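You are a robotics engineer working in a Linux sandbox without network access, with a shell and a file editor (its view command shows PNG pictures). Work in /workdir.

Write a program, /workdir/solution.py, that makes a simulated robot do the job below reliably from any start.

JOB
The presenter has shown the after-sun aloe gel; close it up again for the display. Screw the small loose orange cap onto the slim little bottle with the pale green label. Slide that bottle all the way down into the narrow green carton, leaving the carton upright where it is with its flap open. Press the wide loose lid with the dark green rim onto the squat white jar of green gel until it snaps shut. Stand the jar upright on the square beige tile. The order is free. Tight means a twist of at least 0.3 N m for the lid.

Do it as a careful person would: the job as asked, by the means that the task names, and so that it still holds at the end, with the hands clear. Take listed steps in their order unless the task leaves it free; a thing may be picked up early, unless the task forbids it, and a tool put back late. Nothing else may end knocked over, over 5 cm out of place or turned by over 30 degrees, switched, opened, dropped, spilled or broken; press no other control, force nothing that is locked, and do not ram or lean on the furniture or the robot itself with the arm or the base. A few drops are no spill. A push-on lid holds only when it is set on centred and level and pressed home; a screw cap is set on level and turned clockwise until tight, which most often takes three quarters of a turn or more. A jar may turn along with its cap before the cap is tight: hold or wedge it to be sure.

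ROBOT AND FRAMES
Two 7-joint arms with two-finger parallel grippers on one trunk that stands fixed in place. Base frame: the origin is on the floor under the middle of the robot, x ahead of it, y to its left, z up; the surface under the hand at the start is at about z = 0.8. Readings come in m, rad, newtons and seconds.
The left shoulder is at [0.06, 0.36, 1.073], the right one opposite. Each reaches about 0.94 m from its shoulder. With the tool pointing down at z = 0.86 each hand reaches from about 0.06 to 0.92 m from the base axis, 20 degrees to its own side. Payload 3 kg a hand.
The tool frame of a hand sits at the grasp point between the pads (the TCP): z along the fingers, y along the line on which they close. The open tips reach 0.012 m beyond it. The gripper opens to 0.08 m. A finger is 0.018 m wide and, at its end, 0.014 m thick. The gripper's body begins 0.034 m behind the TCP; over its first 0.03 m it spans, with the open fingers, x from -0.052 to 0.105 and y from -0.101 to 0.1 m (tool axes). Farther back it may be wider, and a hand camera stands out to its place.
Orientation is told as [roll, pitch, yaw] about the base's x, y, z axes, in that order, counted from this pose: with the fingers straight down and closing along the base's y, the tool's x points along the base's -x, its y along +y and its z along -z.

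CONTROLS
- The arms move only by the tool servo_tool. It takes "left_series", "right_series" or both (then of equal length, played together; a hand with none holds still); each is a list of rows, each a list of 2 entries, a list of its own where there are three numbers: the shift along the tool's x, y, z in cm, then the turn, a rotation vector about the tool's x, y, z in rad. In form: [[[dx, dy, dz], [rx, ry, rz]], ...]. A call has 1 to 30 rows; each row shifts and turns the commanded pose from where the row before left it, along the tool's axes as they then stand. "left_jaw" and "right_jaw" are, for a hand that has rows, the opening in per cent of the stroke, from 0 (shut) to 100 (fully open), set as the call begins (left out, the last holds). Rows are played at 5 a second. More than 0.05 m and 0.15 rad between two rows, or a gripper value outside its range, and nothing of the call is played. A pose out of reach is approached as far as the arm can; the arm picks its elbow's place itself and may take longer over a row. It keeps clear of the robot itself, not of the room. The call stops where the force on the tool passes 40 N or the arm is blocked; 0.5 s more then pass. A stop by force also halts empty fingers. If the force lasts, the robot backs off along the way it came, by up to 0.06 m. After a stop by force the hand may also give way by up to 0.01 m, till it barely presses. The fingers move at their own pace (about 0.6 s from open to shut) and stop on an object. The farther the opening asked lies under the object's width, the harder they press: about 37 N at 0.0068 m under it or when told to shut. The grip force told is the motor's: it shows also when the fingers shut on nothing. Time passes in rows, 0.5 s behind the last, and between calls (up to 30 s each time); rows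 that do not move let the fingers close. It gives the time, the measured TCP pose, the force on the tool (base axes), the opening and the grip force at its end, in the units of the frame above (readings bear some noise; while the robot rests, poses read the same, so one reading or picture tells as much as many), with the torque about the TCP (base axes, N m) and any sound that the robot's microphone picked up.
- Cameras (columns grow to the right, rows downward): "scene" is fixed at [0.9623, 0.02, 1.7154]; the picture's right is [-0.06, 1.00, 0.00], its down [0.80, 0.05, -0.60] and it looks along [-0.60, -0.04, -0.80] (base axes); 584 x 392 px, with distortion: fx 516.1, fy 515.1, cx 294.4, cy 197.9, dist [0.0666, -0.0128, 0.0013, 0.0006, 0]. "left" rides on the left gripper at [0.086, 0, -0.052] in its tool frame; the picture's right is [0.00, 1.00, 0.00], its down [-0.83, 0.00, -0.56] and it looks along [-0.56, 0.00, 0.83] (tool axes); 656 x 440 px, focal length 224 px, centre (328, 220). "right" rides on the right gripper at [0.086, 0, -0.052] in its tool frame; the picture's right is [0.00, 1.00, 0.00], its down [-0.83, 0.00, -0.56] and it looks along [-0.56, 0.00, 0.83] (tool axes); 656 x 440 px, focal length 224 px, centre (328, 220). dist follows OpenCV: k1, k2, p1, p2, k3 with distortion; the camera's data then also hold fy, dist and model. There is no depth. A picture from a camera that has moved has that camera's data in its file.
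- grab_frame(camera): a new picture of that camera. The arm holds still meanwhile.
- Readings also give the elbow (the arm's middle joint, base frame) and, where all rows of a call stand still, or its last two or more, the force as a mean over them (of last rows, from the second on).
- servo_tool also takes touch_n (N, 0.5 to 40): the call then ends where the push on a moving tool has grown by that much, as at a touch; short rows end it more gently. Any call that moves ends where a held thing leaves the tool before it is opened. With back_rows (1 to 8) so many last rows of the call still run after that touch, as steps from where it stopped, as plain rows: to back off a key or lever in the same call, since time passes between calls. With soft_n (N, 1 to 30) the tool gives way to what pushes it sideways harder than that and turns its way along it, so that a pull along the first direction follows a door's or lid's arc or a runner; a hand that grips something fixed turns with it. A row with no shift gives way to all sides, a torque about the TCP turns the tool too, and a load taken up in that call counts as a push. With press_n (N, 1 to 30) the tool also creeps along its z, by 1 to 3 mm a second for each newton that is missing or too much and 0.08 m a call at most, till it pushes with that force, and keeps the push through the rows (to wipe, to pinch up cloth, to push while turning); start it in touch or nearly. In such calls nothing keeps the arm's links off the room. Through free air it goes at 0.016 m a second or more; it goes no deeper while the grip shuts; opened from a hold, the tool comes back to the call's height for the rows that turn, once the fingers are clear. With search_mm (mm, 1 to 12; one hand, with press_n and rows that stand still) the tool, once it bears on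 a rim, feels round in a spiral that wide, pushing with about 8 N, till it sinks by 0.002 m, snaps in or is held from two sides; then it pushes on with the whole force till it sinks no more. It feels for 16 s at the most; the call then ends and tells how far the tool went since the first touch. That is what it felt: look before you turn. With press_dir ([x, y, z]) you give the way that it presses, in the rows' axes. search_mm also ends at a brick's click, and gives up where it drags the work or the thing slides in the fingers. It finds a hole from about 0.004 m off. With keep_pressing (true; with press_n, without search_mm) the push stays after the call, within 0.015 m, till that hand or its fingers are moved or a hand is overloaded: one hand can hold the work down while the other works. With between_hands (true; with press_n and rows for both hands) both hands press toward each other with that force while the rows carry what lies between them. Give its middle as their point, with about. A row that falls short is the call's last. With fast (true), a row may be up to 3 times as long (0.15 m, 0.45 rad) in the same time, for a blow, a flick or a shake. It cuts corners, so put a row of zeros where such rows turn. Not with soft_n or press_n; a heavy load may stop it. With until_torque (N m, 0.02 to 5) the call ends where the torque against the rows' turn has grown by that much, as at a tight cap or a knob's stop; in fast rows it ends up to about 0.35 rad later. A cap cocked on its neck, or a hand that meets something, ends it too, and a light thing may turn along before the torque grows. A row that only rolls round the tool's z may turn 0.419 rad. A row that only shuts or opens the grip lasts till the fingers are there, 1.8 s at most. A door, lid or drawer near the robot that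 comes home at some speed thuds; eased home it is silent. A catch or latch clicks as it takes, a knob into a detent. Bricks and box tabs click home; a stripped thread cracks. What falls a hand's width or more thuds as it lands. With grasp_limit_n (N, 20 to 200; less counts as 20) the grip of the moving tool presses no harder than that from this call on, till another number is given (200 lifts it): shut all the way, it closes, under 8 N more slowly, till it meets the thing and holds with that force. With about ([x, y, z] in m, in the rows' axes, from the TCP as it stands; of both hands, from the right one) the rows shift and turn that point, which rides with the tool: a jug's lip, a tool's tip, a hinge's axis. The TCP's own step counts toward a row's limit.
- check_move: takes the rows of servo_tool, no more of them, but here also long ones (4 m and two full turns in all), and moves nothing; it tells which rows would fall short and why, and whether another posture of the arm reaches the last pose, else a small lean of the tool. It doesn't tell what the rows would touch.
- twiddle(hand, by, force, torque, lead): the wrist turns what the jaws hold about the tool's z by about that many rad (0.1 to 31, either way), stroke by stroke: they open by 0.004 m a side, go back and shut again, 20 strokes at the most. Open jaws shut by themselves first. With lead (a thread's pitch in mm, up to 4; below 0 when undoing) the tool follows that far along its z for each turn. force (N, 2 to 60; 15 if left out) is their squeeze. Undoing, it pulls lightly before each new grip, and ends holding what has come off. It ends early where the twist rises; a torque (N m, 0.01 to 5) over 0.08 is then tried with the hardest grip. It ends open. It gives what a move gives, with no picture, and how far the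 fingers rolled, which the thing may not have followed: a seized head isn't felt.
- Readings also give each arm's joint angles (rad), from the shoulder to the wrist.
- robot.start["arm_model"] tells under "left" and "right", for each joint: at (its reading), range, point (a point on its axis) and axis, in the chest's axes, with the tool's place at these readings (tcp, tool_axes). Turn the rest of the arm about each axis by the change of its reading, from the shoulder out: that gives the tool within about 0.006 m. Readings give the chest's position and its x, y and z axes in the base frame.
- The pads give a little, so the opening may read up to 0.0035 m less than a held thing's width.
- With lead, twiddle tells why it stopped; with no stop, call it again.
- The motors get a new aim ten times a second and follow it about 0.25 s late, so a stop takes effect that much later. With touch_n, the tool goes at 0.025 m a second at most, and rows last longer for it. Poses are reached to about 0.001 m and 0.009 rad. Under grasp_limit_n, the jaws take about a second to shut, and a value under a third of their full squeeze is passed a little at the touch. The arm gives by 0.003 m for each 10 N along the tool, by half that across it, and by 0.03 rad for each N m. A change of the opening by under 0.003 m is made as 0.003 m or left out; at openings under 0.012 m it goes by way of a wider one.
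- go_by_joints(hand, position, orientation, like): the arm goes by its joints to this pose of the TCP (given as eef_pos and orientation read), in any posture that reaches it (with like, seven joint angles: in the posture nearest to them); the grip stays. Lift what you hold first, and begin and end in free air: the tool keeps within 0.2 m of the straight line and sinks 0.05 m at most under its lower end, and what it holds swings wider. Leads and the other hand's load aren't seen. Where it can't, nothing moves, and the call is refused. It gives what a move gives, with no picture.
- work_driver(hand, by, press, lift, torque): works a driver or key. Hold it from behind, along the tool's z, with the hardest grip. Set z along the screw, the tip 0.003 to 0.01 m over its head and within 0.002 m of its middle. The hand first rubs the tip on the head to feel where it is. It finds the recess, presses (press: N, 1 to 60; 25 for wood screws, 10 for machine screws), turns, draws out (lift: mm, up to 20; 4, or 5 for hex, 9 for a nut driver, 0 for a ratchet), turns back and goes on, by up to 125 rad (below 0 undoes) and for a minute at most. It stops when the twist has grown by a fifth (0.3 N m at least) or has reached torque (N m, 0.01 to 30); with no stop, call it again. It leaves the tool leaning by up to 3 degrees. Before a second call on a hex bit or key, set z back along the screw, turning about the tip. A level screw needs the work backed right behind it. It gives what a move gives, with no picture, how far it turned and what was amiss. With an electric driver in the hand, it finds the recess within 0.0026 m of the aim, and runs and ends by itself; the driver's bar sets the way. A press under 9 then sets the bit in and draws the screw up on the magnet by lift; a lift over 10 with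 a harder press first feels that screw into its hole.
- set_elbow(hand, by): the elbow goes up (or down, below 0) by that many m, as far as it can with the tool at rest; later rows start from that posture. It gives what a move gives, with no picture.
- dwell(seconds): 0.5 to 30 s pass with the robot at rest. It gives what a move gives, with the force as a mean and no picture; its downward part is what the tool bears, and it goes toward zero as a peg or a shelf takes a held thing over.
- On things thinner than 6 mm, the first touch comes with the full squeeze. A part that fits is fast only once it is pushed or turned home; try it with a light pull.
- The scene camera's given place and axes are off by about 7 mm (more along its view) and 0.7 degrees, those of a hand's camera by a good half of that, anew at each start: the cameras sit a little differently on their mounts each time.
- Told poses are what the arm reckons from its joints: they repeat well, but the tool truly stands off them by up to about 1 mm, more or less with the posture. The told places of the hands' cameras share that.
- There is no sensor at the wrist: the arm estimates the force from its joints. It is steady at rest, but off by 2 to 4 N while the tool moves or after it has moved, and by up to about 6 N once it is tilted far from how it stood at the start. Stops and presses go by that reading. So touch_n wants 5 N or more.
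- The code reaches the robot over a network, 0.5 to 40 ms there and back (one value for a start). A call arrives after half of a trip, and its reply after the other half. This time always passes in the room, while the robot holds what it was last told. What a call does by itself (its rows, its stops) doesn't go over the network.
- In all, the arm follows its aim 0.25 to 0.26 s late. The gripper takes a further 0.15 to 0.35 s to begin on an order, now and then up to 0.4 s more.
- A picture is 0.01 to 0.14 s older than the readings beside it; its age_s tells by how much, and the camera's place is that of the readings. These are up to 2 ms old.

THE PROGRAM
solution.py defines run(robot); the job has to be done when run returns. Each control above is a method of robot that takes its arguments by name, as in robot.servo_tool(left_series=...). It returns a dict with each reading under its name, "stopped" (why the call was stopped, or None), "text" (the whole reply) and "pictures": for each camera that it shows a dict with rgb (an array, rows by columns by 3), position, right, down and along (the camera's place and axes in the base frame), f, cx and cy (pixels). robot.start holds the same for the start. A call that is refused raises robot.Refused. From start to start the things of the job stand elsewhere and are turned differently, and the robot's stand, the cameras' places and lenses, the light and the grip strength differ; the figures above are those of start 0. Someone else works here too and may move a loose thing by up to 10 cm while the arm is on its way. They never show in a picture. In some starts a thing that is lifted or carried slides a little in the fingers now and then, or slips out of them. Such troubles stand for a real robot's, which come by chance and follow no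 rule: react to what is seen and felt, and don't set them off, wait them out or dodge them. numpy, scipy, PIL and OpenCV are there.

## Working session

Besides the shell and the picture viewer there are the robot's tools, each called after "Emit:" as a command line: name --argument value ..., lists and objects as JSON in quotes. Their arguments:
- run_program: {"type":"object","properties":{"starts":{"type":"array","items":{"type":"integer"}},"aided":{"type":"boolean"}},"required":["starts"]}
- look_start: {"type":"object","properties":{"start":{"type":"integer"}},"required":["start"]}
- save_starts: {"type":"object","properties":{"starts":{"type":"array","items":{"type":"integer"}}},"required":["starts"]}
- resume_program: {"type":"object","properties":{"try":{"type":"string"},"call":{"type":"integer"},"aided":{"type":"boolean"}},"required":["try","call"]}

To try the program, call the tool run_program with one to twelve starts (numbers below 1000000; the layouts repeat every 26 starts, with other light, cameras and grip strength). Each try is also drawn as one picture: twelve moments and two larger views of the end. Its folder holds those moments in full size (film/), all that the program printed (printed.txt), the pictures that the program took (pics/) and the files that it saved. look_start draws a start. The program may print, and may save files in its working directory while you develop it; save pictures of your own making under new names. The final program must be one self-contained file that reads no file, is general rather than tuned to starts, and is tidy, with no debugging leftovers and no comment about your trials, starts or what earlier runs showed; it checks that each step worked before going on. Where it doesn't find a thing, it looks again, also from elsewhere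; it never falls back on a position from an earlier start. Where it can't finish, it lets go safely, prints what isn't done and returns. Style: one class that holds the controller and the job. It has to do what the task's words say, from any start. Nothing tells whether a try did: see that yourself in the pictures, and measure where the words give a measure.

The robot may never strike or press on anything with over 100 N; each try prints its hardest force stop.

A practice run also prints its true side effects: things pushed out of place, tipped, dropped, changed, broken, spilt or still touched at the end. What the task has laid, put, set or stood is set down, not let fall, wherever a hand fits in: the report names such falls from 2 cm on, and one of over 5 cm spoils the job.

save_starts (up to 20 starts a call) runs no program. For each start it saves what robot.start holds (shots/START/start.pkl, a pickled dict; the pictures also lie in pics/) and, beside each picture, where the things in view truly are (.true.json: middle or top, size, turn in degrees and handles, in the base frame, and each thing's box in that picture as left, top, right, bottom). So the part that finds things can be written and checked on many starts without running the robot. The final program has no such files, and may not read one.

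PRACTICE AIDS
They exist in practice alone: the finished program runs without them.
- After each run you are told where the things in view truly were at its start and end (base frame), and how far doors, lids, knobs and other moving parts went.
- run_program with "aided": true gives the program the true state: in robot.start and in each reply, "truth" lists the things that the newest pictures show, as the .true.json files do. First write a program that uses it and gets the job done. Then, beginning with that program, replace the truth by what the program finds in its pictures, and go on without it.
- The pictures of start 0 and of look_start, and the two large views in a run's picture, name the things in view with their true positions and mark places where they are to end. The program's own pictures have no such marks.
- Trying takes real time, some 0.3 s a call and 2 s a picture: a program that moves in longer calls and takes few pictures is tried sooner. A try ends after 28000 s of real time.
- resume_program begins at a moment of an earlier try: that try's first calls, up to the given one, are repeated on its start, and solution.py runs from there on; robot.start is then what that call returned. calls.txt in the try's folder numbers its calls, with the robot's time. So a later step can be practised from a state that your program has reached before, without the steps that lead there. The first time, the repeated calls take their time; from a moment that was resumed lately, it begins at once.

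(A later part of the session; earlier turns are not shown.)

Emit:
run_program --starts '[0,1,2,3,4,6,7,8]' --aided true

```text
start 0: the program ran to its end; ended at 21 s after 15 calls; force stops 0; side effects: none; picture: runs/008_start0/film.png
truly, at the start (base frame, m): aloe gel bottle middle [0.443, 0.331, 0.861], turned -92.0 degrees; gel carton top [0.515, -0.185, 0.802], turned -111.0 degrees; aloe gel jar middle [0.54, 0.054, 0.825], turned -62.0 degrees; swatch tile middle [0.542, -0.335, 0.806], turned 140.0 degrees; gel carton tuck flap middle [0.569, -0.206, 0.95], turned to 19.5 degrees (shut 0.0, open 80.0); gel carton lid middle [0.552, -0.2, 0.94], turned to 170.0 degrees (shut 0.0, open 170.0); gel carton middle [0.515, -0.185, 0.868], turned -111.0 degrees; blue shuttlecock middle [0.705, -0.218, 0.821], turned 25.0 degrees; pink shuttlecock middle [0.718, -0.116, 0.821], turned -41.0 degrees; lid middle [0.6, -0.04, 0.805], turned -90.0 degrees; lid middle [0.43, 0.28, 0.808], turned -90.0 degrees; diving mask middle [0.767, -0.386, 0.85], turned -90.0 degrees; face mask box lid middle [0.954, -0.055, 1.005], turned to -0.0 degrees (shut 0.0, open 170.0); face mask sachet middle [0.798, 0.01, 0.807]; snorkel middle [0.786, -0.396, 0.824], turned -90.0 degrees; face mask sachet middle [0.8, 0.01, 0.802]
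truly, at the end (base frame, m): aloe gel bottle middle [0.443, 0.331, 0.861], turned -92.0 degrees; gel carton top [0.515, -0.185, 0.802], turned -111.0 degrees; aloe gel jar middle [0.54, 0.054, 0.825], turned -62.0 degrees; swatch tile middle [0.542, -0.335, 0.806], turned 140.0 degrees; water mist bottle trigger middle [0.53, -0.619, 0.98], turned to -0.0 degrees (shut 0.0, open 20.0); water mist bottle middle [0.53, -0.65, 0.912], turned -90.0 degrees; makeup brush middle [0.37, -0.58, 0.816], turned -70.0 degrees
truly, parts that move: gel carton tuck flap turns from 0 (shut) to 80 (open) degrees: 19.5 at the start, 19.5 to 19.5 on the way, 19.5 at the end; gel carton lid turns from 0 (shut) to 170 (open) degrees: 170 at the start, 170 to 170 on the way, 170 at the end; face mask box lid turns from 0 (shut) to 170 (open) degrees: -0 at the start, -0 to -0 on the way, -0 at the end; water mist bottle trigger turns from 0 (shut) to 20 (open) degrees: -0 at the start, -0 to -0 on the way, -0 at the end
FAILED no hand can get at the cap

start 1: the program ran to its end; ended at 101 s after 72 calls; force stops 0; side effects: none; picture: runs/008_start1/film.png
truly, at the start (base frame, m): aloe gel bottle middle [0.438, 0.263, 0.861], turned 27.0 degrees; gel carton top [0.527, 0.11, 0.802], turned -2.0 degrees; aloe gel jar middle [0.568, 0.254, 0.825], turned 178.0 degrees; swatch tile middle [0.452, -0.205, 0.806], turned -11.0 degrees; gel carton lid middle [0.529, 0.15, 0.94], turned to 170.0 degrees (shut 0.0, open 170.0); lid middle [0.48, 0.33, 0.808], turned -90.0 degrees; gel carton tuck flap middle [0.529, 0.168, 0.95], turned to 19.5 degrees (shut 0.0, open 80.0); gel carton middle [0.527, 0.11, 0.868], turned -2.0 degrees; lid middle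 [0.65, 0.01, 0.805], turned -90.0 degrees; pink shuttlecock middle [0.768, -0.066, 0.821], turned -41.0 degrees; blue shuttlecock middle [0.755, -0.168, 0.821], turned 25.0 degrees; blue badminton racket middle [0.861, 0.384, 0.814], turned 110.0 degrees; face mask sachet middle [0.82, 0.252, 0.802]
truly, at the end (base frame, m): aloe gel bottle middle [0.421, 0.197, 0.815], turned -1.0 degrees; gel carton top [0.527, 0.11, 0.802], turned -2.0 degrees; aloe gel jar middle [0.568, 0.254, 0.825], turned 178.0 degrees; swatch tile middle [0.452, -0.205, 0.806], turned -11.0 degrees; gel carton tuck flap middle [0.529, 0.168, 0.95], turned to 19.5 degrees (shut 0.0, open 80.0); gel carton lid middle [0.529, 0.15, 0.94], turned to 170.0 degrees (shut 0.0, open 170.0); gel carton middle [0.527, 0.11, 0.868], turned -2.0 degrees; lid middle [0.65, 0.01, 0.805], turned -90.0 degrees; water mist bottle trigger middle [0.58, -0.569, 0.98], turned to -0.0 degrees (shut 0.0, open 20.0); lid middle [0.375, 0.05, 0.808], turned -28.0 degrees; makeup brush middle [0.42, -0.53, 0.816], turned -70.0 degrees; water mist bottle middle [0.58, -0.6, 0.912], turned -90.0 degrees; pink shuttlecock middle [0.768, -0.066, 0.821], turned -41.0 degrees; face mask sachet middle [0.812, 0.135, 0.804]; face mask sachet middle [0.848, 0.06, 0.807]; face mask sachet middle [0.82, 0.252, 0.802]
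truly, parts that move: gel carton lid turns from 0 (shut) to 170 (open) degrees: 170 at the start, 170 to 170 on the way, 170 at the end; gel carton tuck flap turns from 0 (shut) to 80 (open) degrees: 19.5 at the start, 19.5 to 19.5 on the way, 19.5 at the end; water mist bottle trigger turns from 0 (shut) to 20 (open) degrees: -0 at the start, -0 to -0 on the way, -0 at the end
FAILED the capped bottle slipped out of the left hand

start 2: the program ran to its end; ended at 20 s after 15 calls; force stops 0; side effects: none; picture: runs/008_start2/film.png
truly, at the start (base frame, m): aloe gel bottle middle [0.348, -0.008, 0.861], turned -176.0 degrees; gel carton top [0.395, 0.246, 0.802], turned -26.0 degrees; aloe gel jar middle [0.526, 0.191, 0.825], turned 179.0 degrees; swatch tile middle [0.4, -0.232, 0.806], turned 174.0 degrees; gel carton tuck flap middle [0.42, 0.298, 0.95], turned to 19.5 degrees (shut 0.0, open 80.0); gel carton lid middle [0.413, 0.282, 0.94], turned to 170.0 degrees (shut 0.0, open 170.0); gel carton middle [0.395, 0.246, 0.868], turned -26.0 degrees; lid middle [0.43, 0.33, 0.808], turned -90.0 degrees; blue shuttlecock middle [0.705, -0.168, 0.821], turned 25.0 degrees; lid middle [0.6, 0.01, 0.805], turned -90.0 degrees; pink shuttlecock middle [0.718, -0.066, 0.821], turned -41.0 degrees; diving mask middle [0.767, -0.336, 0.85], turned -90.0 degrees; face mask sachet middle [0.77, 0.252, 0.802]; face mask sachet middle [0.798, 0.06, 0.807]; blue badminton racket middle [0.811, 0.384, 0.814], turned 110.0 degrees; face mask box lid middle [0.954, -0.005, 1.005], turned to -0.0 degrees (shut 0.0, open 170.0)
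truly, at the end (base frame, m): aloe gel bottle middle [0.348, -0.008, 0.861], turned -176.0 degrees; gel carton top [0.395, 0.246, 0.802], turned -26.0 degrees; aloe gel jar middle [0.526, 0.191, 0.825], turned 179.0 degrees; swatch tile middle [0.4, -0.232, 0.806], turned 174.0 degrees; water mist bottle trigger middle [0.53, -0.569, 0.98], turned to -0.0 degrees (shut 0.0, open 20.0); gel carton tuck flap middle [0.42, 0.298, 0.95], turned to 19.5 degrees (shut 0.0, open 80.0); water mist bottle middle [0.53, -0.6, 0.912], turned -90.0 degrees; makeup brush middle [0.37, -0.53, 0.816], turned -70.0 degrees; gel carton lid middle [0.413, 0.282, 0.94], turned to 170.0 degrees (shut 0.0, open 170.0)
truly, parts that move: gel carton tuck flap turns from 0 (shut) to 80 (open) degrees: 19.5 at the start, 19.5 to 19.5 on the way, 19.5 at the end; gel carton lid turns from 0 (shut) to 170 (open) degrees: 170 at the start, 170 to 170 on the way, 170 at the end; face mask box lid turns from 0 (shut) to 170 (open) degrees: -0 at the start, -0 to -0 on the way, -0 at the end; water mist bottle trigger turns from 0 (shut) to 20 (open) degrees: -0 at the start, -0 to -0 on the way, -0 at the end
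FAILED no hand can get at the cap

start 3: the program ran to its end; ended at 132 s after 92 calls; force stops 0; side effects: none; picture: runs/008_start3/film.png
truly, at the start (base frame, m): aloe gel bottle middle [0.499, 0.115, 0.861], turned -162.0 degrees; gel carton top [0.34, -0.241, 0.802], turned 134.0 degrees; aloe gel jar middle [0.432, 0.134, 0.825], turned 93.0 degrees; swatch tile middle [0.466, -0.046, 0.806], turned -178.0 degrees; blue shuttlecock middle [0.705, -0.218, 0.821], turned 25.0 degrees; pink shuttlecock middle [0.718, -0.116, 0.821], turned -41.0 degrees; lid middle [0.6, -0.04, 0.805], turned -90.0 degrees; diving mask middle [0.767, -0.385, 0.85], turned -90.0 degrees; lid middle [0.43, 0.28, 0.808], turned -90.0 degrees; snorkel middle [0.786, -0.396, 0.824], turned -90.0 degrees; face mask box lid middle [0.954, -0.055, 1.005], turned to -0.0 degrees (shut 0.0, open 170.0); gel carton lid middle [0.311, -0.269, 0.94], turned to 170.0 degrees (shut 0.0, open 170.0); gel carton middle [0.34, -0.241, 0.868], turned 134.0 degrees; gel carton tuck flap middle [0.299, -0.281, 0.95], turned to 19.5 degrees (shut 0.0, open 80.0); face mask sachet middle [0.798, 0.01, 0.807]; face mask sachet middle [0.8, 0.01, 0.802]
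truly, at the end (base frame, m): aloe gel bottle middle [0.34, -0.243, 0.863], turned -53.0 degrees; gel carton top [0.34, -0.241, 0.802], turned 135.0 degrees; aloe gel jar middle [0.467, -0.045, 0.837], turned 78.0 degrees; swatch tile middle [0.466, -0.046, 0.806], turned -178.0 degrees; water mist bottle trigger middle [0.53, -0.619, 0.98], turned to -0.0 degrees (shut 0.0, open 20.0); gel carton tuck flap middle [0.299, -0.281, 0.95], turned to 19.6 degrees (shut 0.0, open 80.0); water mist bottle middle [0.53, -0.65, 0.912], turned -90.0 degrees; gel carton lid middle [0.311, -0.269, 0.94], turned to 170.0 degrees (shut 0.0, open 170.0); makeup brush middle [0.37, -0.58, 0.816], turned -70.0 degrees; lid middle [0.34, -0.243, 0.919], turned -140.0 degrees
truly, parts that move: face mask box lid turns from 0 (shut) to 170 (open) degrees: -0 at the start, -0 to -0 on the way, -0 at the end; gel carton lid turns from 0 (shut) to 170 (open) degrees: 170 at the start, 170 to 170 on the way, 170 at the end; gel carton tuck flap turns from 0 (shut) to 80 (open) degrees: 19.5 at the start, 19.5 to 19.6 on the way, 19.6 at the end; water mist bottle trigger turns from 0 (shut) to 20 (open) degrees: -0 at the start, -0 to -0 on the way, -0 at the end

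start 4: the program ran to its end; ended at 101 s after 63 calls; force stops 0; side effects: none; picture: runs/008_start4/film.png
truly, at the start (base frame, m): aloe gel bottle middle [0.512, 0.186, 0.861], turned 9.0 degrees; gel carton top [0.583, -0.171, 0.802], turned 152.0 degrees; aloe gel jar middle [0.646, -0.004, 0.825], turned -166.0 degrees; swatch tile middle [0.589, -0.365, 0.806], turned 58.0 degrees; gel carton tuck flap middle [0.556, -0.222, 0.95], turned to 19.5 degrees (shut 0.0, open 80.0); gel carton lid middle [0.564, -0.207, 0.94], turned to 170.0 degrees (shut 0.0, open 170.0); gel carton middle [0.583, -0.171, 0.868], turned 152.0 degrees; lid middle [0.63, 0.18, 0.808], turned -90.0 degrees; lid middle [0.8, -0.14, 0.805], turned -90.0 degrees; blue shuttlecock middle [0.904, -0.318, 0.821], turned 25.0 degrees
truly, at the end (base frame, m): aloe gel bottle middle [0.574, 0.167, 0.815], turned -113.0 degrees; gel carton top [0.583, -0.171, 0.802], turned 152.0 degrees; aloe gel jar middle [0.646, -0.004, 0.825], turned -166.0 degrees; swatch tile middle [0.589, -0.365, 0.806], turned 58.0 degrees; gel carton tuck flap middle [0.556, -0.222, 0.95], turned to 19.5 degrees (shut 0.0, open 80.0); gel carton lid middle [0.564, -0.207, 0.94], turned to 170.0 degrees (shut 0.0, open 170.0); gel carton middle [0.583, -0.171, 0.868], turned 152.0 degrees; lid middle [0.8, -0.14, 0.805], turned -90.0 degrees; pink shuttlecock middle [0.918, -0.216, 0.821], turned -41.0 degrees; blue shuttlecock middle [0.904, -0.318, 0.821], turned 25.0 degrees
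truly, parts that move: gel carton tuck flap turns from 0 (shut) to 80 (open) degrees: 19.5 at the start, 19.5 to 19.5 on the way, 19.5 at the end; gel carton lid turns from 0 (shut) to 170 (open) degrees: 170 at the start, 170 to 170 on the way, 170 at the end
FAILED the capped bottle slipped out of the left hand

start 6: the program ran to its end; ended at 126 s after 88 calls; force stops 0; side effects: none; picture: runs/008_start6/film.png
truly, at the start (base frame, m): aloe gel bottle middle [0.558, 0.324, 0.861], turned -131.0 degrees; gel carton top [0.464, 0.083, 0.802], turned -39.0 degrees; aloe gel jar middle [0.437, -0.029, 0.825], turned -38.0 degrees; swatch tile middle [0.479, -0.346, 0.806], turned -172.0 degrees; gel carton tuck flap middle [0.5, 0.128, 0.95], turned to 19.5 degrees (shut 0.0, open 80.0); gel carton lid middle [0.489, 0.114, 0.94], turned to 170.0 degrees (shut 0.0, open 170.0); gel carton middle [0.464, 0.083, 0.868], turned -39.0 degrees; lid middle [0.43, 0.28, 0.808], turned -90.0 degrees; lid middle [0.6, -0.04, 0.805], turned -90.0 degrees; blue shuttlecock middle [0.705, -0.218, 0.821], turned 25.0 degrees; pink shuttlecock middle [0.718, -0.116, 0.821], turned -41.0 degrees; face mask sachet middle [0.77, 0.202, 0.802]; blue badminton racket middle [0.811, 0.334, 0.814], turned 110.0 degrees; diving mask middle [0.767, -0.385, 0.85], turned -90.0 degrees; face mask sachet middle [0.762, 0.085, 0.804]
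truly, at the end (base frame, m): gel carton top [0.464, 0.084, 0.802], turned -41.0 degrees; aloe gel jar middle [0.478, -0.347, 0.837], turned -77.0 degrees; swatch tile middle [0.479, -0.346, 0.806], turned -173.0 degrees; water mist bottle trigger middle [0.53, -0.619, 0.98], turned to -0.0 degrees (shut 0.0, open 20.0); water mist bottle middle [0.53, -0.65, 0.912], turned -90.0 degrees; makeup brush middle [0.37, -0.58, 0.816], turned -70.0 degrees; lid middle [0.478, -0.347, 0.86], turned -119.0 degrees
truly, parts that move: gel carton tuck flap turns from 0 (shut) to 80 (open) degrees: 19.5 at the start, 19.5 to 19.6 on the way, 19.6 at the end; gel carton lid turns from 0 (shut) to 170 (open) degrees: 170 at the start, 170 to 170 on the way, 170 at the end; water mist bottle trigger turns from 0 (shut) to 20 (open) degrees: -0 at the start, -0 to -0 on the way, -0 at the end

start 7: the program ran to its end; ended at 141 s after 102 calls; force stops 0; side effects: none; picture: runs/008_start7/film.png
truly, at the start (base frame, m): aloe gel bottle middle [0.427, 0.18, 0.861], turned -95.0 degrees; gel carton top [0.375, 0.066, 0.802], turned -22.0 degrees; aloe gel jar middle [0.497, -0.015, 0.825], turned 115.0 degrees; swatch tile middle [0.451, -0.254, 0.806], turned 50.0 degrees; gel carton tuck flap middle [0.397, 0.119, 0.95], turned to 19.5 degrees (shut 0.0, open 80.0); gel carton lid middle [0.39, 0.103, 0.94], turned to 170.0 degrees (shut 0.0, open 170.0); blue shuttlecock middle [0.705, -0.218, 0.821], turned 25.0 degrees; diving mask middle [0.767, -0.386, 0.85], turned -90.0 degrees; pink shuttlecock middle [0.718, -0.116, 0.821], turned -41.0 degrees; lid middle [0.6, -0.04, 0.805], turned -90.0 degrees; blue badminton racket middle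 [0.811, 0.334, 0.814], turned 110.0 degrees; face mask sachet middle [0.77, 0.202, 0.802]; snorkel middle [0.786, -0.396, 0.824], turned -90.0 degrees; body mask box lid middle [0.954, 0.124, 1.005], turned to -0.0 degrees (shut 0.0, open 170.0); face mask sachet middle [0.835, 0.172, 0.814]; gel carton middle [0.375, 0.066, 0.868], turned -22.0 degrees
truly, at the end (base frame, m): aloe gel bottle middle [0.375, 0.066, 0.863], turned 88.0 degrees; gel carton top [0.376, 0.066, 0.802], turned -20.0 degrees; aloe gel jar middle [0.453, -0.254, 0.837], turned 111.0 degrees; swatch tile middle [0.451, -0.254, 0.806], turned 50.0 degrees; water mist bottle trigger middle [0.53, -0.619, 0.98], turned to -0.0 degrees (shut 0.0, open 20.0); water mist bottle middle [0.53, -0.65, 0.912], turned -90.0 degrees; makeup brush middle [0.37, -0.58, 0.816], turned -70.0 degrees
truly, parts that move: gel carton tuck flap turns from 0 (shut) to 80 (open) degrees: 19.5 at the start, 19.5 to 19.6 on the way, 19.6 at the end; gel carton lid turns from 0 (shut) to 170 (open) degrees: 170 at the start, 170 to 170 on the way, 170 at the end; body mask box lid turns from 0 (shut) to 170 (open) degrees: -0 at the start, -0 to -0 on the way, -0 at the end; water mist bottle trigger turns from 0 (shut) to 20 (open) degrees: -0 at the start, -0 to -0 on the way, -0 at the end

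start 8: the program ran to its end; ended at 123 s after 75 calls; force stops 0; side effects: none; picture: runs/008_start8/film.png
truly, at the start (base frame, m): aloe gel bottle middle [0.445, -0.084, 0.861], turned -64.0 degrees; gel carton top [0.415, 0.065, 0.802], turned 174.0 degrees; aloe gel jar middle [0.431, 0.153, 0.825], turned 28.0 degrees; swatch tile middle [0.597, -0.199, 0.806], turned -24.0 degrees; lid middle [0.48, 0.28, 0.808], turned -90.0 degrees; gel carton tuck flap middle [0.409, 0.008, 0.95], turned to 19.5 degrees (shut 0.0, open 80.0); gel carton lid middle [0.411, 0.025, 0.94], turned to 170.0 degrees (shut 0.0, open 170.0); lid middle [0.65, -0.04, 0.805], turned -90.0 degrees; blue shuttlecock middle [0.755, -0.218, 0.821], turned 25.0 degrees; gel carton middle [0.415, 0.065, 0.868], turned 174.0 degrees; pink shuttlecock middle [0.768, -0.116, 0.821], turned -41.0 degrees; face mask sachet middle [0.82, 0.202, 0.802]; blue badminton racket middle [0.861, 0.334, 0.814], turned 110.0 degrees; face mask sachet middle [0.812, 0.085, 0.804]; face mask sachet middle [0.885, 0.172, 0.814]; diving mask middle [0.817, -0.386, 0.85], turned -90.0 degrees
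truly, at the end (base frame, m): aloe gel bottle middle [0.426, -0.091, 0.815], turned 12.0 degrees; gel carton top [0.415, 0.065, 0.802], turned 174.0 degrees; aloe gel jar middle [0.431, 0.153, 0.825], turned 28.0 degrees; swatch tile middle [0.597, -0.199, 0.806], turned -24.0 degrees; gel carton tuck flap middle [0.409, 0.008, 0.95], turned to 19.5 degrees (shut 0.0, open 80.0); gel carton lid middle [0.411, 0.025, 0.94], turned to 170.0 degrees (shut 0.0, open 170.0); gel carton middle [0.415, 0.065, 0.868], turned 174.0 degrees; water mist bottle trigger middle [0.58, -0.619, 0.98], turned to -0.0 degrees (shut 0.0, open 20.0); lid middle [0.65, -0.04, 0.805], turned -90.0 degrees; makeup brush middle [0.42, -0.58, 0.816], turned -70.0 degrees; water mist bottle middle [0.58, -0.65, 0.912], turned -90.0 degrees
truly, parts that move: gel carton tuck flap turns from 0 (shut) to 80 (open) degrees: 19.5 at the start, 19.5 to 19.5 on the way, 19.5 at the end; gel carton lid turns from 0 (shut) to 170 (open) degrees: 170 at the start, 170 to 170 on the way, 170 at the end; water mist bottle trigger turns from 0 (shut) to 20 (open) degrees: -0 at the start, -0 to -0 on the way, -0 at the end
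FAILED the capped bottle slipped out of the left hand
```

```bash
cd /workdir; for s in 1 4 8; do echo == $s; grep -a -B7 -A3 FAILED runs/008_start$s/out.txt | cut -c1-200; done; grep -a -h "MOVED" runs/008*/out.txt; for s in 1 3 4 6 7 8; do echo $s $(grep -a -h "# held" runs/008_start$s/out.txt | sed 's/  # held//; s/  */ /g') $(grep -a -o -m1 "o0.02[0-9]* g[0-9.]*" runs/008_start$s/out.txt); done
```

```text
== 1
62 t86 tighten_cap/jaws l [0.4,0.0495,1.0174][-0.002,0.0,-0.804] F[-0.5,-0.8,0.1] Tz0.07 o0.0438 g0.0   cap[0.4,0.051,0.952]y-135t8
63 t87 tighten_cap/move l [0.4,0.0496,1.0223][-0.002,0.0,-0.804] F[0.2,0.8,-0.5] Tz-0.1 o0.0438 g0.0   
64 t88 tighten_cap/jaws l [0.4,0.0496,1.0223][-0.002,0.0,-0.804] F[0.2,0.8,-0.5] Tz-0.11 o0.0 g29.8   
65 t90 tighten_cap/jaws r [0.4013,0.0502,0.9353][0.024,-1.45,1.543] F[-0.8,-0.3,-0.4] Tz-0.14 o0.0795 g0.0  thud cap[0.375,0.05,0.808]y-28t180
66 t92 tighten_cap/move r [0.4012,-0.1,1.1599][0.04,-1.445,1.526] F[0.6,-0.5,-0.5] Tz-0.19 o0.0795 g0.0   
67 t97 park/move r [0.3291,-0.5598,1.2004][0.002,0.0,-0.004] F[-2.3,0.6,-0.9] Tz0.02 o0.0795 g0.1   
68 t99 travel/move l [0.5275,0.1104,1.0974][0.0,0.004,-1.107] F[-0.8,-0.1,0.4] Tz0.0 o0.0 g29.9   
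  # FAILED the capped bottle slipped out of the left hand
71 t102  l [0.5271,0.1102,1.0974][0.002,0.004,-1.105] F[-0.9,-0.1,0.3] Tz0.0 o0.0 g29.6   
== 4
53 t84 tighten_cap/jaws l [0.401,0.0502,1.0105][0.0,-0.002,2.993] F[-1.2,1.7,-0.2] Tz0.04 o0.0437 g0.1   cap[0.401,0.052,0.952]y126t8
54 t84 tighten_cap/move l [0.401,0.0507,1.0161][0.0,-0.002,2.993] F[-2.1,1.1,1.2] Tz-0.01 o0.0437 g0.0   
55 t86 tighten_cap/jaws l [0.401,0.0507,1.016][0.0,-0.002,2.993] F[-2.1,1.2,1.3] Tz-0.01 o0.0 g23.2   
56 t87 tighten_cap/jaws r [0.4027,0.0486,0.9353][-0.021,-1.448,1.59] F[-1.9,-0.6,0.4] Tz-0.09 o0.0797 g0.1  thud,thud 
57 t89 tighten_cap/move r [0.4021,-0.1015,1.1603][-0.011,-1.443,1.579] F[-1.5,-0.3,0.3] Tz-0.12 o0.0797 g0.0   
58 t94 park/move r [0.3316,-0.5615,1.2002][0.002,-0.007,-0.005] F[1.5,0.3,-0.5] Tz0.04 o0.0797 g0.1   
59 t98 travel/move l [0.5835,-0.1714,1.0906][-0.003,-0.004,-1.562] F[0.6,0.8,-0.3] Tz0.03 o0.0 g22.8   
  # FAILED the capped bottle slipped out of the left hand
62 t100  l [0.5838,-0.1709,1.0912][-0.002,-0.005,-1.564] F[0.6,0.1,0.3] Tz0.06 o0.0 g22.7   
== 8
65 t106 tighten_cap/jaws l [0.3991,-0.0496,1.0133][-0.002,0.0,2.85] F[0.4,0.6,0.0] Tz0.0 o0.0437 g0.0   cap[0.399,-0.048,0.952]y63t8
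66 t106 tighten_cap/move l [0.3994,-0.0495,1.0183][-0.002,0.0,2.85] F[-0.4,0.9,0.6] Tz-0.16 o0.0437 g0.0   
67 t107 tighten_cap/jaws l [0.3994,-0.0495,1.0184][-0.002,0.0,2.85] F[-0.4,0.8,0.6] Tz-0.15 o0.0 g24.5   
68 t109 tighten_cap/jaws r [0.4003,-0.0514,0.9349][0.003,-1.445,1.566] F[-0.9,-1.8,0.0] Tz0.32 o0.08 g0.0  thud bottle[0.426,-0.091,0.815]y12t90
69 t111 tighten_cap/move r [0.3997,-0.2015,1.1596][0.012,-1.44,1.557] F[0.8,-1.8,1.1] Tz0.27 o0.08 g0.1   
70 t116 park/move r [0.3288,-0.561,1.201][0.002,0.0,-0.004] F[-2.0,1.2,-0.9] Tz0.21 o0.08 g0.0   
71 t121 travel/move l [0.4135,0.0654,1.0935][0.002,-0.002,-1.173] F[0.1,0.9,0.1] Tz-0.07 o0.0 g25.0   
  # FAILED the capped bottle slipped out of the left hand
74 t123  l [0.4139,0.0653,1.0936][0.002,-0.002,-1.174] F[0.3,0.8,-0.3] Tz-0.04 o0.0 g25.2   
1 bottle [ 0.0006 0.0001 -0.0598] 0 cap [-0.0012 0.0006 -0.0056] 0 capped bottle [-0.0008 0. -0.0053] 0 capped bottle [ 0.0001 0.0006 -0.0062] 0 capped bottle [ 0. 0.0004 -0.0062] 0 o0.0228 g37.8
3 cap [ 0.0002 0.0003 -0.0054] 0 capped bottle [-0.0002 0. -0.0054] 0 capped bottle [-0.0002 0. -0.0049] 0 capped bottle [ 0.0003 0.0006 -0.005 ] 0 capped bottle [ 0.0005 -0.0007 -0.0108] 0 lid [ 0.0027 0.0025 -0.0083] 0 shut jar [ 0.0025 0.0014 -0.0078] 0 o0.0227 g42.4
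4 cap [ 0.0001 0.0004 -0.0051] 0 capped bottle [ 0. 0.0004 -0.0051] 0 capped bottle [ 0.0003 0.0011 -0.0051] 0 capped bottle [ 0.0003 0.0003 -0.005 ] 0 o0.0228 g29.0
6 cap [-0.0002 -0.0003 -0.0052] 0 capped bottle [ 0. 0.0003 -0.0049] 0 capped bottle [-0.0002 0.0001 -0.005 ] 0 capped bottle [-0.0005 -0.0005 -0.0052] 1 capped bottle [-0.0001 -0.0002 -0.0106] 0 lid [ 0.0016 0.0012 -0.0072] 0 shut jar [ 0.0022 -0.0004 -0.0072] 0 o0.0227 g39.1
7 bottle [ 0.0012 0.0001 -0.0597] 0 cap [-0.0003 -0.0003 -0.0054] 0 capped bottle [-0.0003 -0.0003 -0.0061] 0 capped bottle [-0.0004 0.0005 -0.0053] 0 capped bottle [-0.0001 0.0002 -0.0054] 1 capped bottle [ 0.0003 0. -0.0111] 0 lid [ 0.0026 0.0009 -0.0068] 0 shut jar [ 0.0028 0.0002 -0.0073] 0 o0.0227 g38.4
8 bottle [ 0.0009 -0.0003 -0.0598] 0 cap [ 0.0002 -0.0004 -0.0056] 0 capped bottle [-0.0001 0.0002 -0.0051] 0 capped bottle [-0.0002 0.0004 -0.0057] 0 capped bottle [-0.0004 0. -0.0055] 0 o0.0228 g34.9
```

```bash
cd /workdir; ls; ls dev dev/src runs; cat dev/src/a_head.py dev/src/b_motion.py
```

```text
__pycache__
dev
pics
runs
shots
solution.py
start0
dev:
base.py
common.py
kin.py
mont.py
rect.py
short.py
src
v

dev/src:
a_head.py
b_motion.py
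d_job.py
x_aided.py

runs:
003_start0
004_start0
005_start5
006_start5
007_start5
008_start0
008_start1
008_start2
008_start3
008_start4
008_start6
008_start7
008_start8
import cv2
import numpy as np
from scipy.optimize import least_squares
from scipy.spatial.transform import Rotation

HANDS = ("left", "right")
OTHER = {"left": "right", "right": "left"}
SIDE = {"left": 1.0, "right": -1.0}
DOWN = np.diag([-1.0, 1.0, -1.0])
STILL = [[0.0, 0.0, 0.0], [0.0, 0.0, 0.0]]
STROKE = 0.08
TIP = 0.012
TABLE = 0.8

# Radius and height of the round things.
ROUND = {"cap": (0.012, 0.016), "bottle": (0.015, 0.122), "capped bottle": (0.015, 0.126),
         "lid": (0.036, 0.0095), "jar": (0.032, 0.049), "shut jar": (0.036, 0.053)}
# Height of the TCP over the thing's foot, the width gripped there and the opening to come with.
GRIP = {"cap": (0.0138, 0.024, 0.044), "bottle": (0.121, 0.0175, 0.044),
        "capped bottle": (0.124, 0.024, 0.044), "lid": (0.0135, 0.072, 0.08),
        "jar": (0.035, 0.064, 0.08), "shut jar": (0.05, 0.072, 0.08)}
CARTON = (0.020, 0.023, 0.136)
TILE = (0.06, 0.012)
# The hand and the wrist without the fingers: low and high corners of boxes in the tool frame.
HAND_BOXES = [[-0.026, -0.104, -0.125, 0.026, 0.104, -0.034],
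              [-0.053, -0.018, -0.088, 0.0, 0.018, -0.048],
              [0.0, -0.016, -0.105, 0.108, 0.016, -0.05],
              [-0.047, -0.047, -0.31, 0.047, 0.047, -0.11],
              [-0.03, -0.097, -0.168, 0.03, 0.097, -0.11]]


def axes(pose):
    """The tool's axes, as columns, for a pose [x, y, z, roll, pitch, yaw]."""
    return Rotation.from_euler("xyz", pose[3:]).as_matrix() @ DOWN


def raised(pose, by):
    return pose + np.array([0.0, 0.0, by, 0.0, 0.0, 0.0])


def between(start, goal, step, turn):
    """Evenly spaced poses after start, up to goal."""
    change = goal - start
    count = np.ceil(max(np.linalg.norm(change[:3]) / step, np.abs(change[3:]).sum() / turn, 1.0))
    return [start + change * share for share in np.arange(1, count + 1) / count]


def circle(count):
    angle = np.linspace(0.0, 2 * np.pi, count, endpoint=False)
    return np.c_[np.cos(angle), np.sin(angle), np.zeros(count)]


def placed(points, place):
    """Points of a thing's own frame in the base frame, for its place [x, y, z, yaw]."""
    return Rotation.from_euler("z", place[3]).apply(points) + place[:3]


class AloeGelJob:
    def __init__(self, robot):
        self.robot = robot
        self.now = dict(robot.start)
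        self.aim = {hand: self.pose(hand) for hand in HANDS}
        self.gap = {hand: STROKE for hand in HANDS}
        self.load = {hand: None for hand in HANDS}
        self.at = {}
        self.clutter = np.zeros((0, 3))
        self.heard = ""

    # ---- Moving ----

    def pose(self, hand):
        return np.array(self.now[hand + "_eef_pos"] + self.now[hand + "_orientation"], float)

    def opening(self, hand):
        return self.now[hand + "_opening"]

    def servo(self, hand, rows, **options):
        """Plays rows with one hand and returns why they were stopped, if they were."""
        reply = self.robot.servo_tool(**{hand + "_series": rows}, **options)
        self.now.update(reply)
        self.heard += str(reply.get("heard", ""))
        return reply["stopped"]

    def glide(self, hand, *goals, step=0.045, turn=0.14, **options):
        """Goes through the goals in straight lines; returns why it stopped early, or None."""
        path = [self.aim[hand]]
        for goal in goals:
            path += between(path[-1], goal, step, turn)
        for first in range(0, len(path) - 1, 30):
            part = path[first:first + 31]
            rows = [[(axes(a).T @ (b - a)[:3] * 100).tolist(),
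                     Rotation.from_matrix(axes(a).T @ axes(b)).as_rotvec().tolist()]
                    for a, b in zip(part, part[1:])]
            stopped = self.servo(hand, rows, **options)
            self.aim[hand] = part[-1]
            if stopped:
                self.aim[hand] = self.reached(hand, part)
                return stopped
        return None

    def reached(self, hand, path):
        """The pose on the path at which the tool came to a stop."""
        now = self.pose(hand)
        fine = np.array([path[0]] + [p for a, b in zip(path, path[1:]) for p in between(a, b, 0.0002, 0.002)])
        askew = (Rotation.from_euler("xyz", fine[:, 3:]) * Rotation.from_euler("xyz", now[3:]).inv()).magnitude()
        return fine[np.argmin(np.linalg.norm(fine[:, :3] - now[:3], axis=1) ** 2 + (0.1 * askew) ** 2)]

    def move(self, hand, *goals, **options):
        """A move through free air, which has to arrive."""
        stopped = self.glide(hand, *goals, **options)
        self.check_load(hand)
        if stopped or np.linalg.norm(self.pose(hand)[:3] - goals[-1][:3]) > 0.008:
            raise RuntimeError(f"the {hand} hand did not arrive: {stopped}")

    def touch(self, hand, goal, force=6.0, step=0.004):
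        """Creeps toward the goal; true if something was met on the way."""
        stopped = self.glide(hand, goal, step=step, touch_n=force)
        self.check_load(hand)
        return bool(stopped)

    def trim(self, hand, tolerance=0.0005):
        """Takes out what the tool stands off its aim."""
        for _ in range(3):
            now = self.pose(hand)
            miss = self.aim[hand][:3] - now[:3]
            if np.linalg.norm(miss) < tolerance:
                return
            self.servo(hand, [[(axes(now).T @ miss * 80).tolist(), [0.0, 0.0, 0.0]]])

    def jaws(self, hand, gap):
        self.gap[hand] = gap
        self.servo(hand, [STILL], **{hand + "_jaw": 100 * gap / STROKE})

    def check_load(self, hand):
        name = self.load[hand] and self.load[hand][0]
        if name and self.opening(hand) < 0.5 * GRIP[name][1]:
            self.load[hand] = None
            raise RuntimeError(f"the {name} slipped out of the {hand} hand")

    # ---- Reach ----

    def chain(self, hand, joints):
        """The TCP, the tool's axes, and each joint's point and axis at these joint angles."""
        model = self.robot.start["arm_model"][hand]
        turn, shift = np.eye(3), np.array(self.robot.start["chest position"])
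        points, directions = [], []
        for point, axis, angle in zip(model["point"], model["axis"], joints - model["at"]):
            points.append(turn @ point + shift)
            directions.append(turn @ axis)
            step = cv2.Rodrigues(directions[-1] * angle)[0]
            turn, shift = step @ turn, step @ (shift - points[-1]) + points[-1]
        return turn @ model["tcp"] + shift, turn @ np.transpose(model["tool_axes"]), np.array(points), np.array(directions)

    def posture(self, hand, pose):
        """Joint angles, elbow up and well inside their ranges, that reach the pose; else None."""
        joints = np.array(self.robot.start["arm_model"][hand]["at"])
        low, high = np.transpose(self.robot.start["arm_model"][hand]["range"]) + [[0.1], [-0.1]]
        low[3] = 0.7
        home = np.array(self.robot.start[hand + "_eef_pos"] + self.robot.start[hand + "_orientation"])
        for goal in between(home, pose, 0.1, 0.35) + [pose] * 6:
            tcp, tool, points, directions = self.chain(hand, joints)
            miss = np.r_[goal[:3] - tcp, Rotation.from_matrix(axes(goal) @ tool.T).as_rotvec()]
            jacobian = np.vstack([np.cross(directions, tcp - points).T, directions.T])
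            upright = -0.3 * joints * (np.arange(7) == 2)
            change = np.linalg.solve(jacobian @ jacobian.T + 1e-4 * np.eye(6), miss - jacobian @ upright)
            joints = np.clip(joints + upright + jacobian.T @ change, low, high)
        return joints if np.linalg.norm(miss) < 0.003 else None

    def reaches(self, hand, *poses):
        return all(self.posture(hand, pose) is not None for pose in poses)

    def shoulder(self, hand):
        return self.chain(hand, np.zeros(7))[2][0]

    def bearing(self, hand, point):
        return np.arctan2(*(point[:2] - self.shoulder(hand)[:2])[::-1])

    def mid_yaw(self, hand, point):
        """The yaw over the point at which the last joint is in the middle of its range."""
        return self.bearing(hand, point) - SIDE[hand] * np.pi / 4

    # ---- Room ----

    def hull(self, name):
        """Points on the surface of a thing that has been found."""
        if name == "tile":
            grid = np.mgrid[-1:1:13j, -1:1:13j].reshape(2, -1).T * TILE[0]
            points = np.c_[grid, np.full(len(grid), TILE[1])]
        elif name == "carton":
            box = np.mgrid[-1:1:4j, -1:1:4j, 0:1:11j].reshape(3, -1).T * CARTON
            flap = [[CARTON[0] + out, y * CARTON[1], CARTON[2] + up] for y in (-1, -0.33, 0.33, 1)
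                    for out, up in ((0.013, 0.003), (0.026, 0.005), (0.04, 0.008), (0.042, 0.022))]
            points = np.vstack([box, flap])
        else:
            radius, height = ROUND[name]
            points = np.vstack([circle(int(radius * 600)) * radius + [0, 0, z]
                                for z in np.linspace(height, 0, 2 + int(height / 0.015))])
        return placed(points, self.at[name])

    def obstacles(self, skip=()):
        return np.vstack([self.hull(name) for name in self.at if name not in skip] + [[[9.0, 9.0, 9.0]]])

    def room(self, hand, poses, points, gap, load=None):
        """The least distance from the points to the hand and its load, over the poses."""
        boxes = np.array(HAND_BOXES + [[-0.0105, min(s * gap / 2, s * (gap / 2 + thick)), back,
                                        0.0105, max(s * gap / 2, s * (gap / 2 + thick)), front]
                                       for s in (-1, 1) for thick, back, front in ((0.016, -0.014, TIP), (0.029, -0.036, -0.014))])
        middle, half = (boxes[:, 3:] + boxes[:, :3]) / 2, (boxes[:, 3:] - boxes[:, :3]) / 2
        shoulder, least = self.shoulder(hand), 0.1
        for pose in poses:
            tool = axes(pose)
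            near = points[np.linalg.norm(points - pose[:3] + 0.1 * tool[:, 2], axis=1) < 0.3]
            if not len(near):
                continue
            beyond = np.abs(((near - pose[:3]) @ tool)[:, None] - middle) - half
            least = min(least, np.linalg.norm(np.maximum(beyond, 0), axis=2).min())
            flange = pose[:3] - 0.207 * tool[:, 2]
            across = np.cross(tool[:, 2], shoulder + [0, 0, 0.3] - flange)
            across /= np.linalg.norm(across)
            wrist = near - flange - 0.088 * np.cross(across, tool[:, 2])
            least = min(least, np.linalg.norm(wrist - np.outer(np.clip(wrist @ across, -0.08, 0.08), across), axis=1).min() - 0.06)
            if load:
                name, hang = load
                aside = np.linalg.norm(near[:, :2] - pose[:2], axis=1) - ROUND[name][0]
                least = min(least, np.hypot(np.maximum(aside, 0), np.maximum(pose[2] - hang - near[:, 2], 0)).min())
        return least

    def stance(self, hand, point, gap, skip=(), tilts=(0.0,), yaws=None, rise=0.05, least=0.01):
        """The roomiest pose with the TCP at the point that the hand can come straight down to."""
        points, bearing = self.obstacles(skip), self.bearing(hand, point)
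        if yaws is None:
            yaws = self.mid_yaw(hand, point) + np.radians(np.arange(-150, 151, 10))
        ranked = []
        for tilt in tilts:
            for yaw in yaws:
                pose = np.r_[point[:2], point[2] + 0.009 * abs(np.sin(tilt)), 0.0, tilt, yaw]
                way = [raised(pose, by) for by in (0.0, 0.02, 0.045, 0.07, 0.1, 0.13)]
                room = self.room(hand, way, points, gap)
                if room >= least:
                    merit = min(room, 0.035) + 0.5 * min(self.room(hand, way[:1], self.clutter, gap), 0.02)
                    ranked.append((0.003 * abs(yaw - bearing) + 0.03 * abs(tilt) - merit, pose))
        ranked.sort(key=lambda entry: entry[0])
        return next((pose for _, pose in ranked[:40] if self.reaches(hand, pose, raised(pose, rise))), None)

    def travel(self, hand, goal):
        """Goes up, across and down to the goal, no higher than it takes to keep clear."""
        start, points = self.aim[hand], np.vstack([self.obstacles(), self.clutter])
        for height in np.arange(min(start[2], goal[2]), 1.3, 0.02):
            ends = [raised(pose, max(height - pose[2], 0.0)) for pose in (start, goal)]
            way = between(*ends, 0.015, 0.1)
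            if (self.room(hand, way, points, self.gap[hand], self.load[hand]) > 0.02
                    and self.reaches(hand, *way[len(way) // 2::len(way)])):
                goals = [pose for pose, end in zip(ends, (start, goal)) if pose[2] > end[2]]
                return self.move(hand, *goals, goal, step=0.03 if self.load[hand] else 0.045)
        raise RuntimeError(f"the {hand} hand has no clear way")

    def park(self, hand):
        rest = np.array([0.33, 0.56 * SIDE[hand], 1.2, 0.0, 0.0, 0.0])
        if np.abs(self.aim[hand] - rest).max() > 0.01:
            self.rise(hand)
            self.move(hand, rest)

    def rise(self, hand, height=1.06):
        if self.aim[hand][2] < height:
            self.glide(hand, raised(self.aim[hand], height - self.aim[hand][2]))
```

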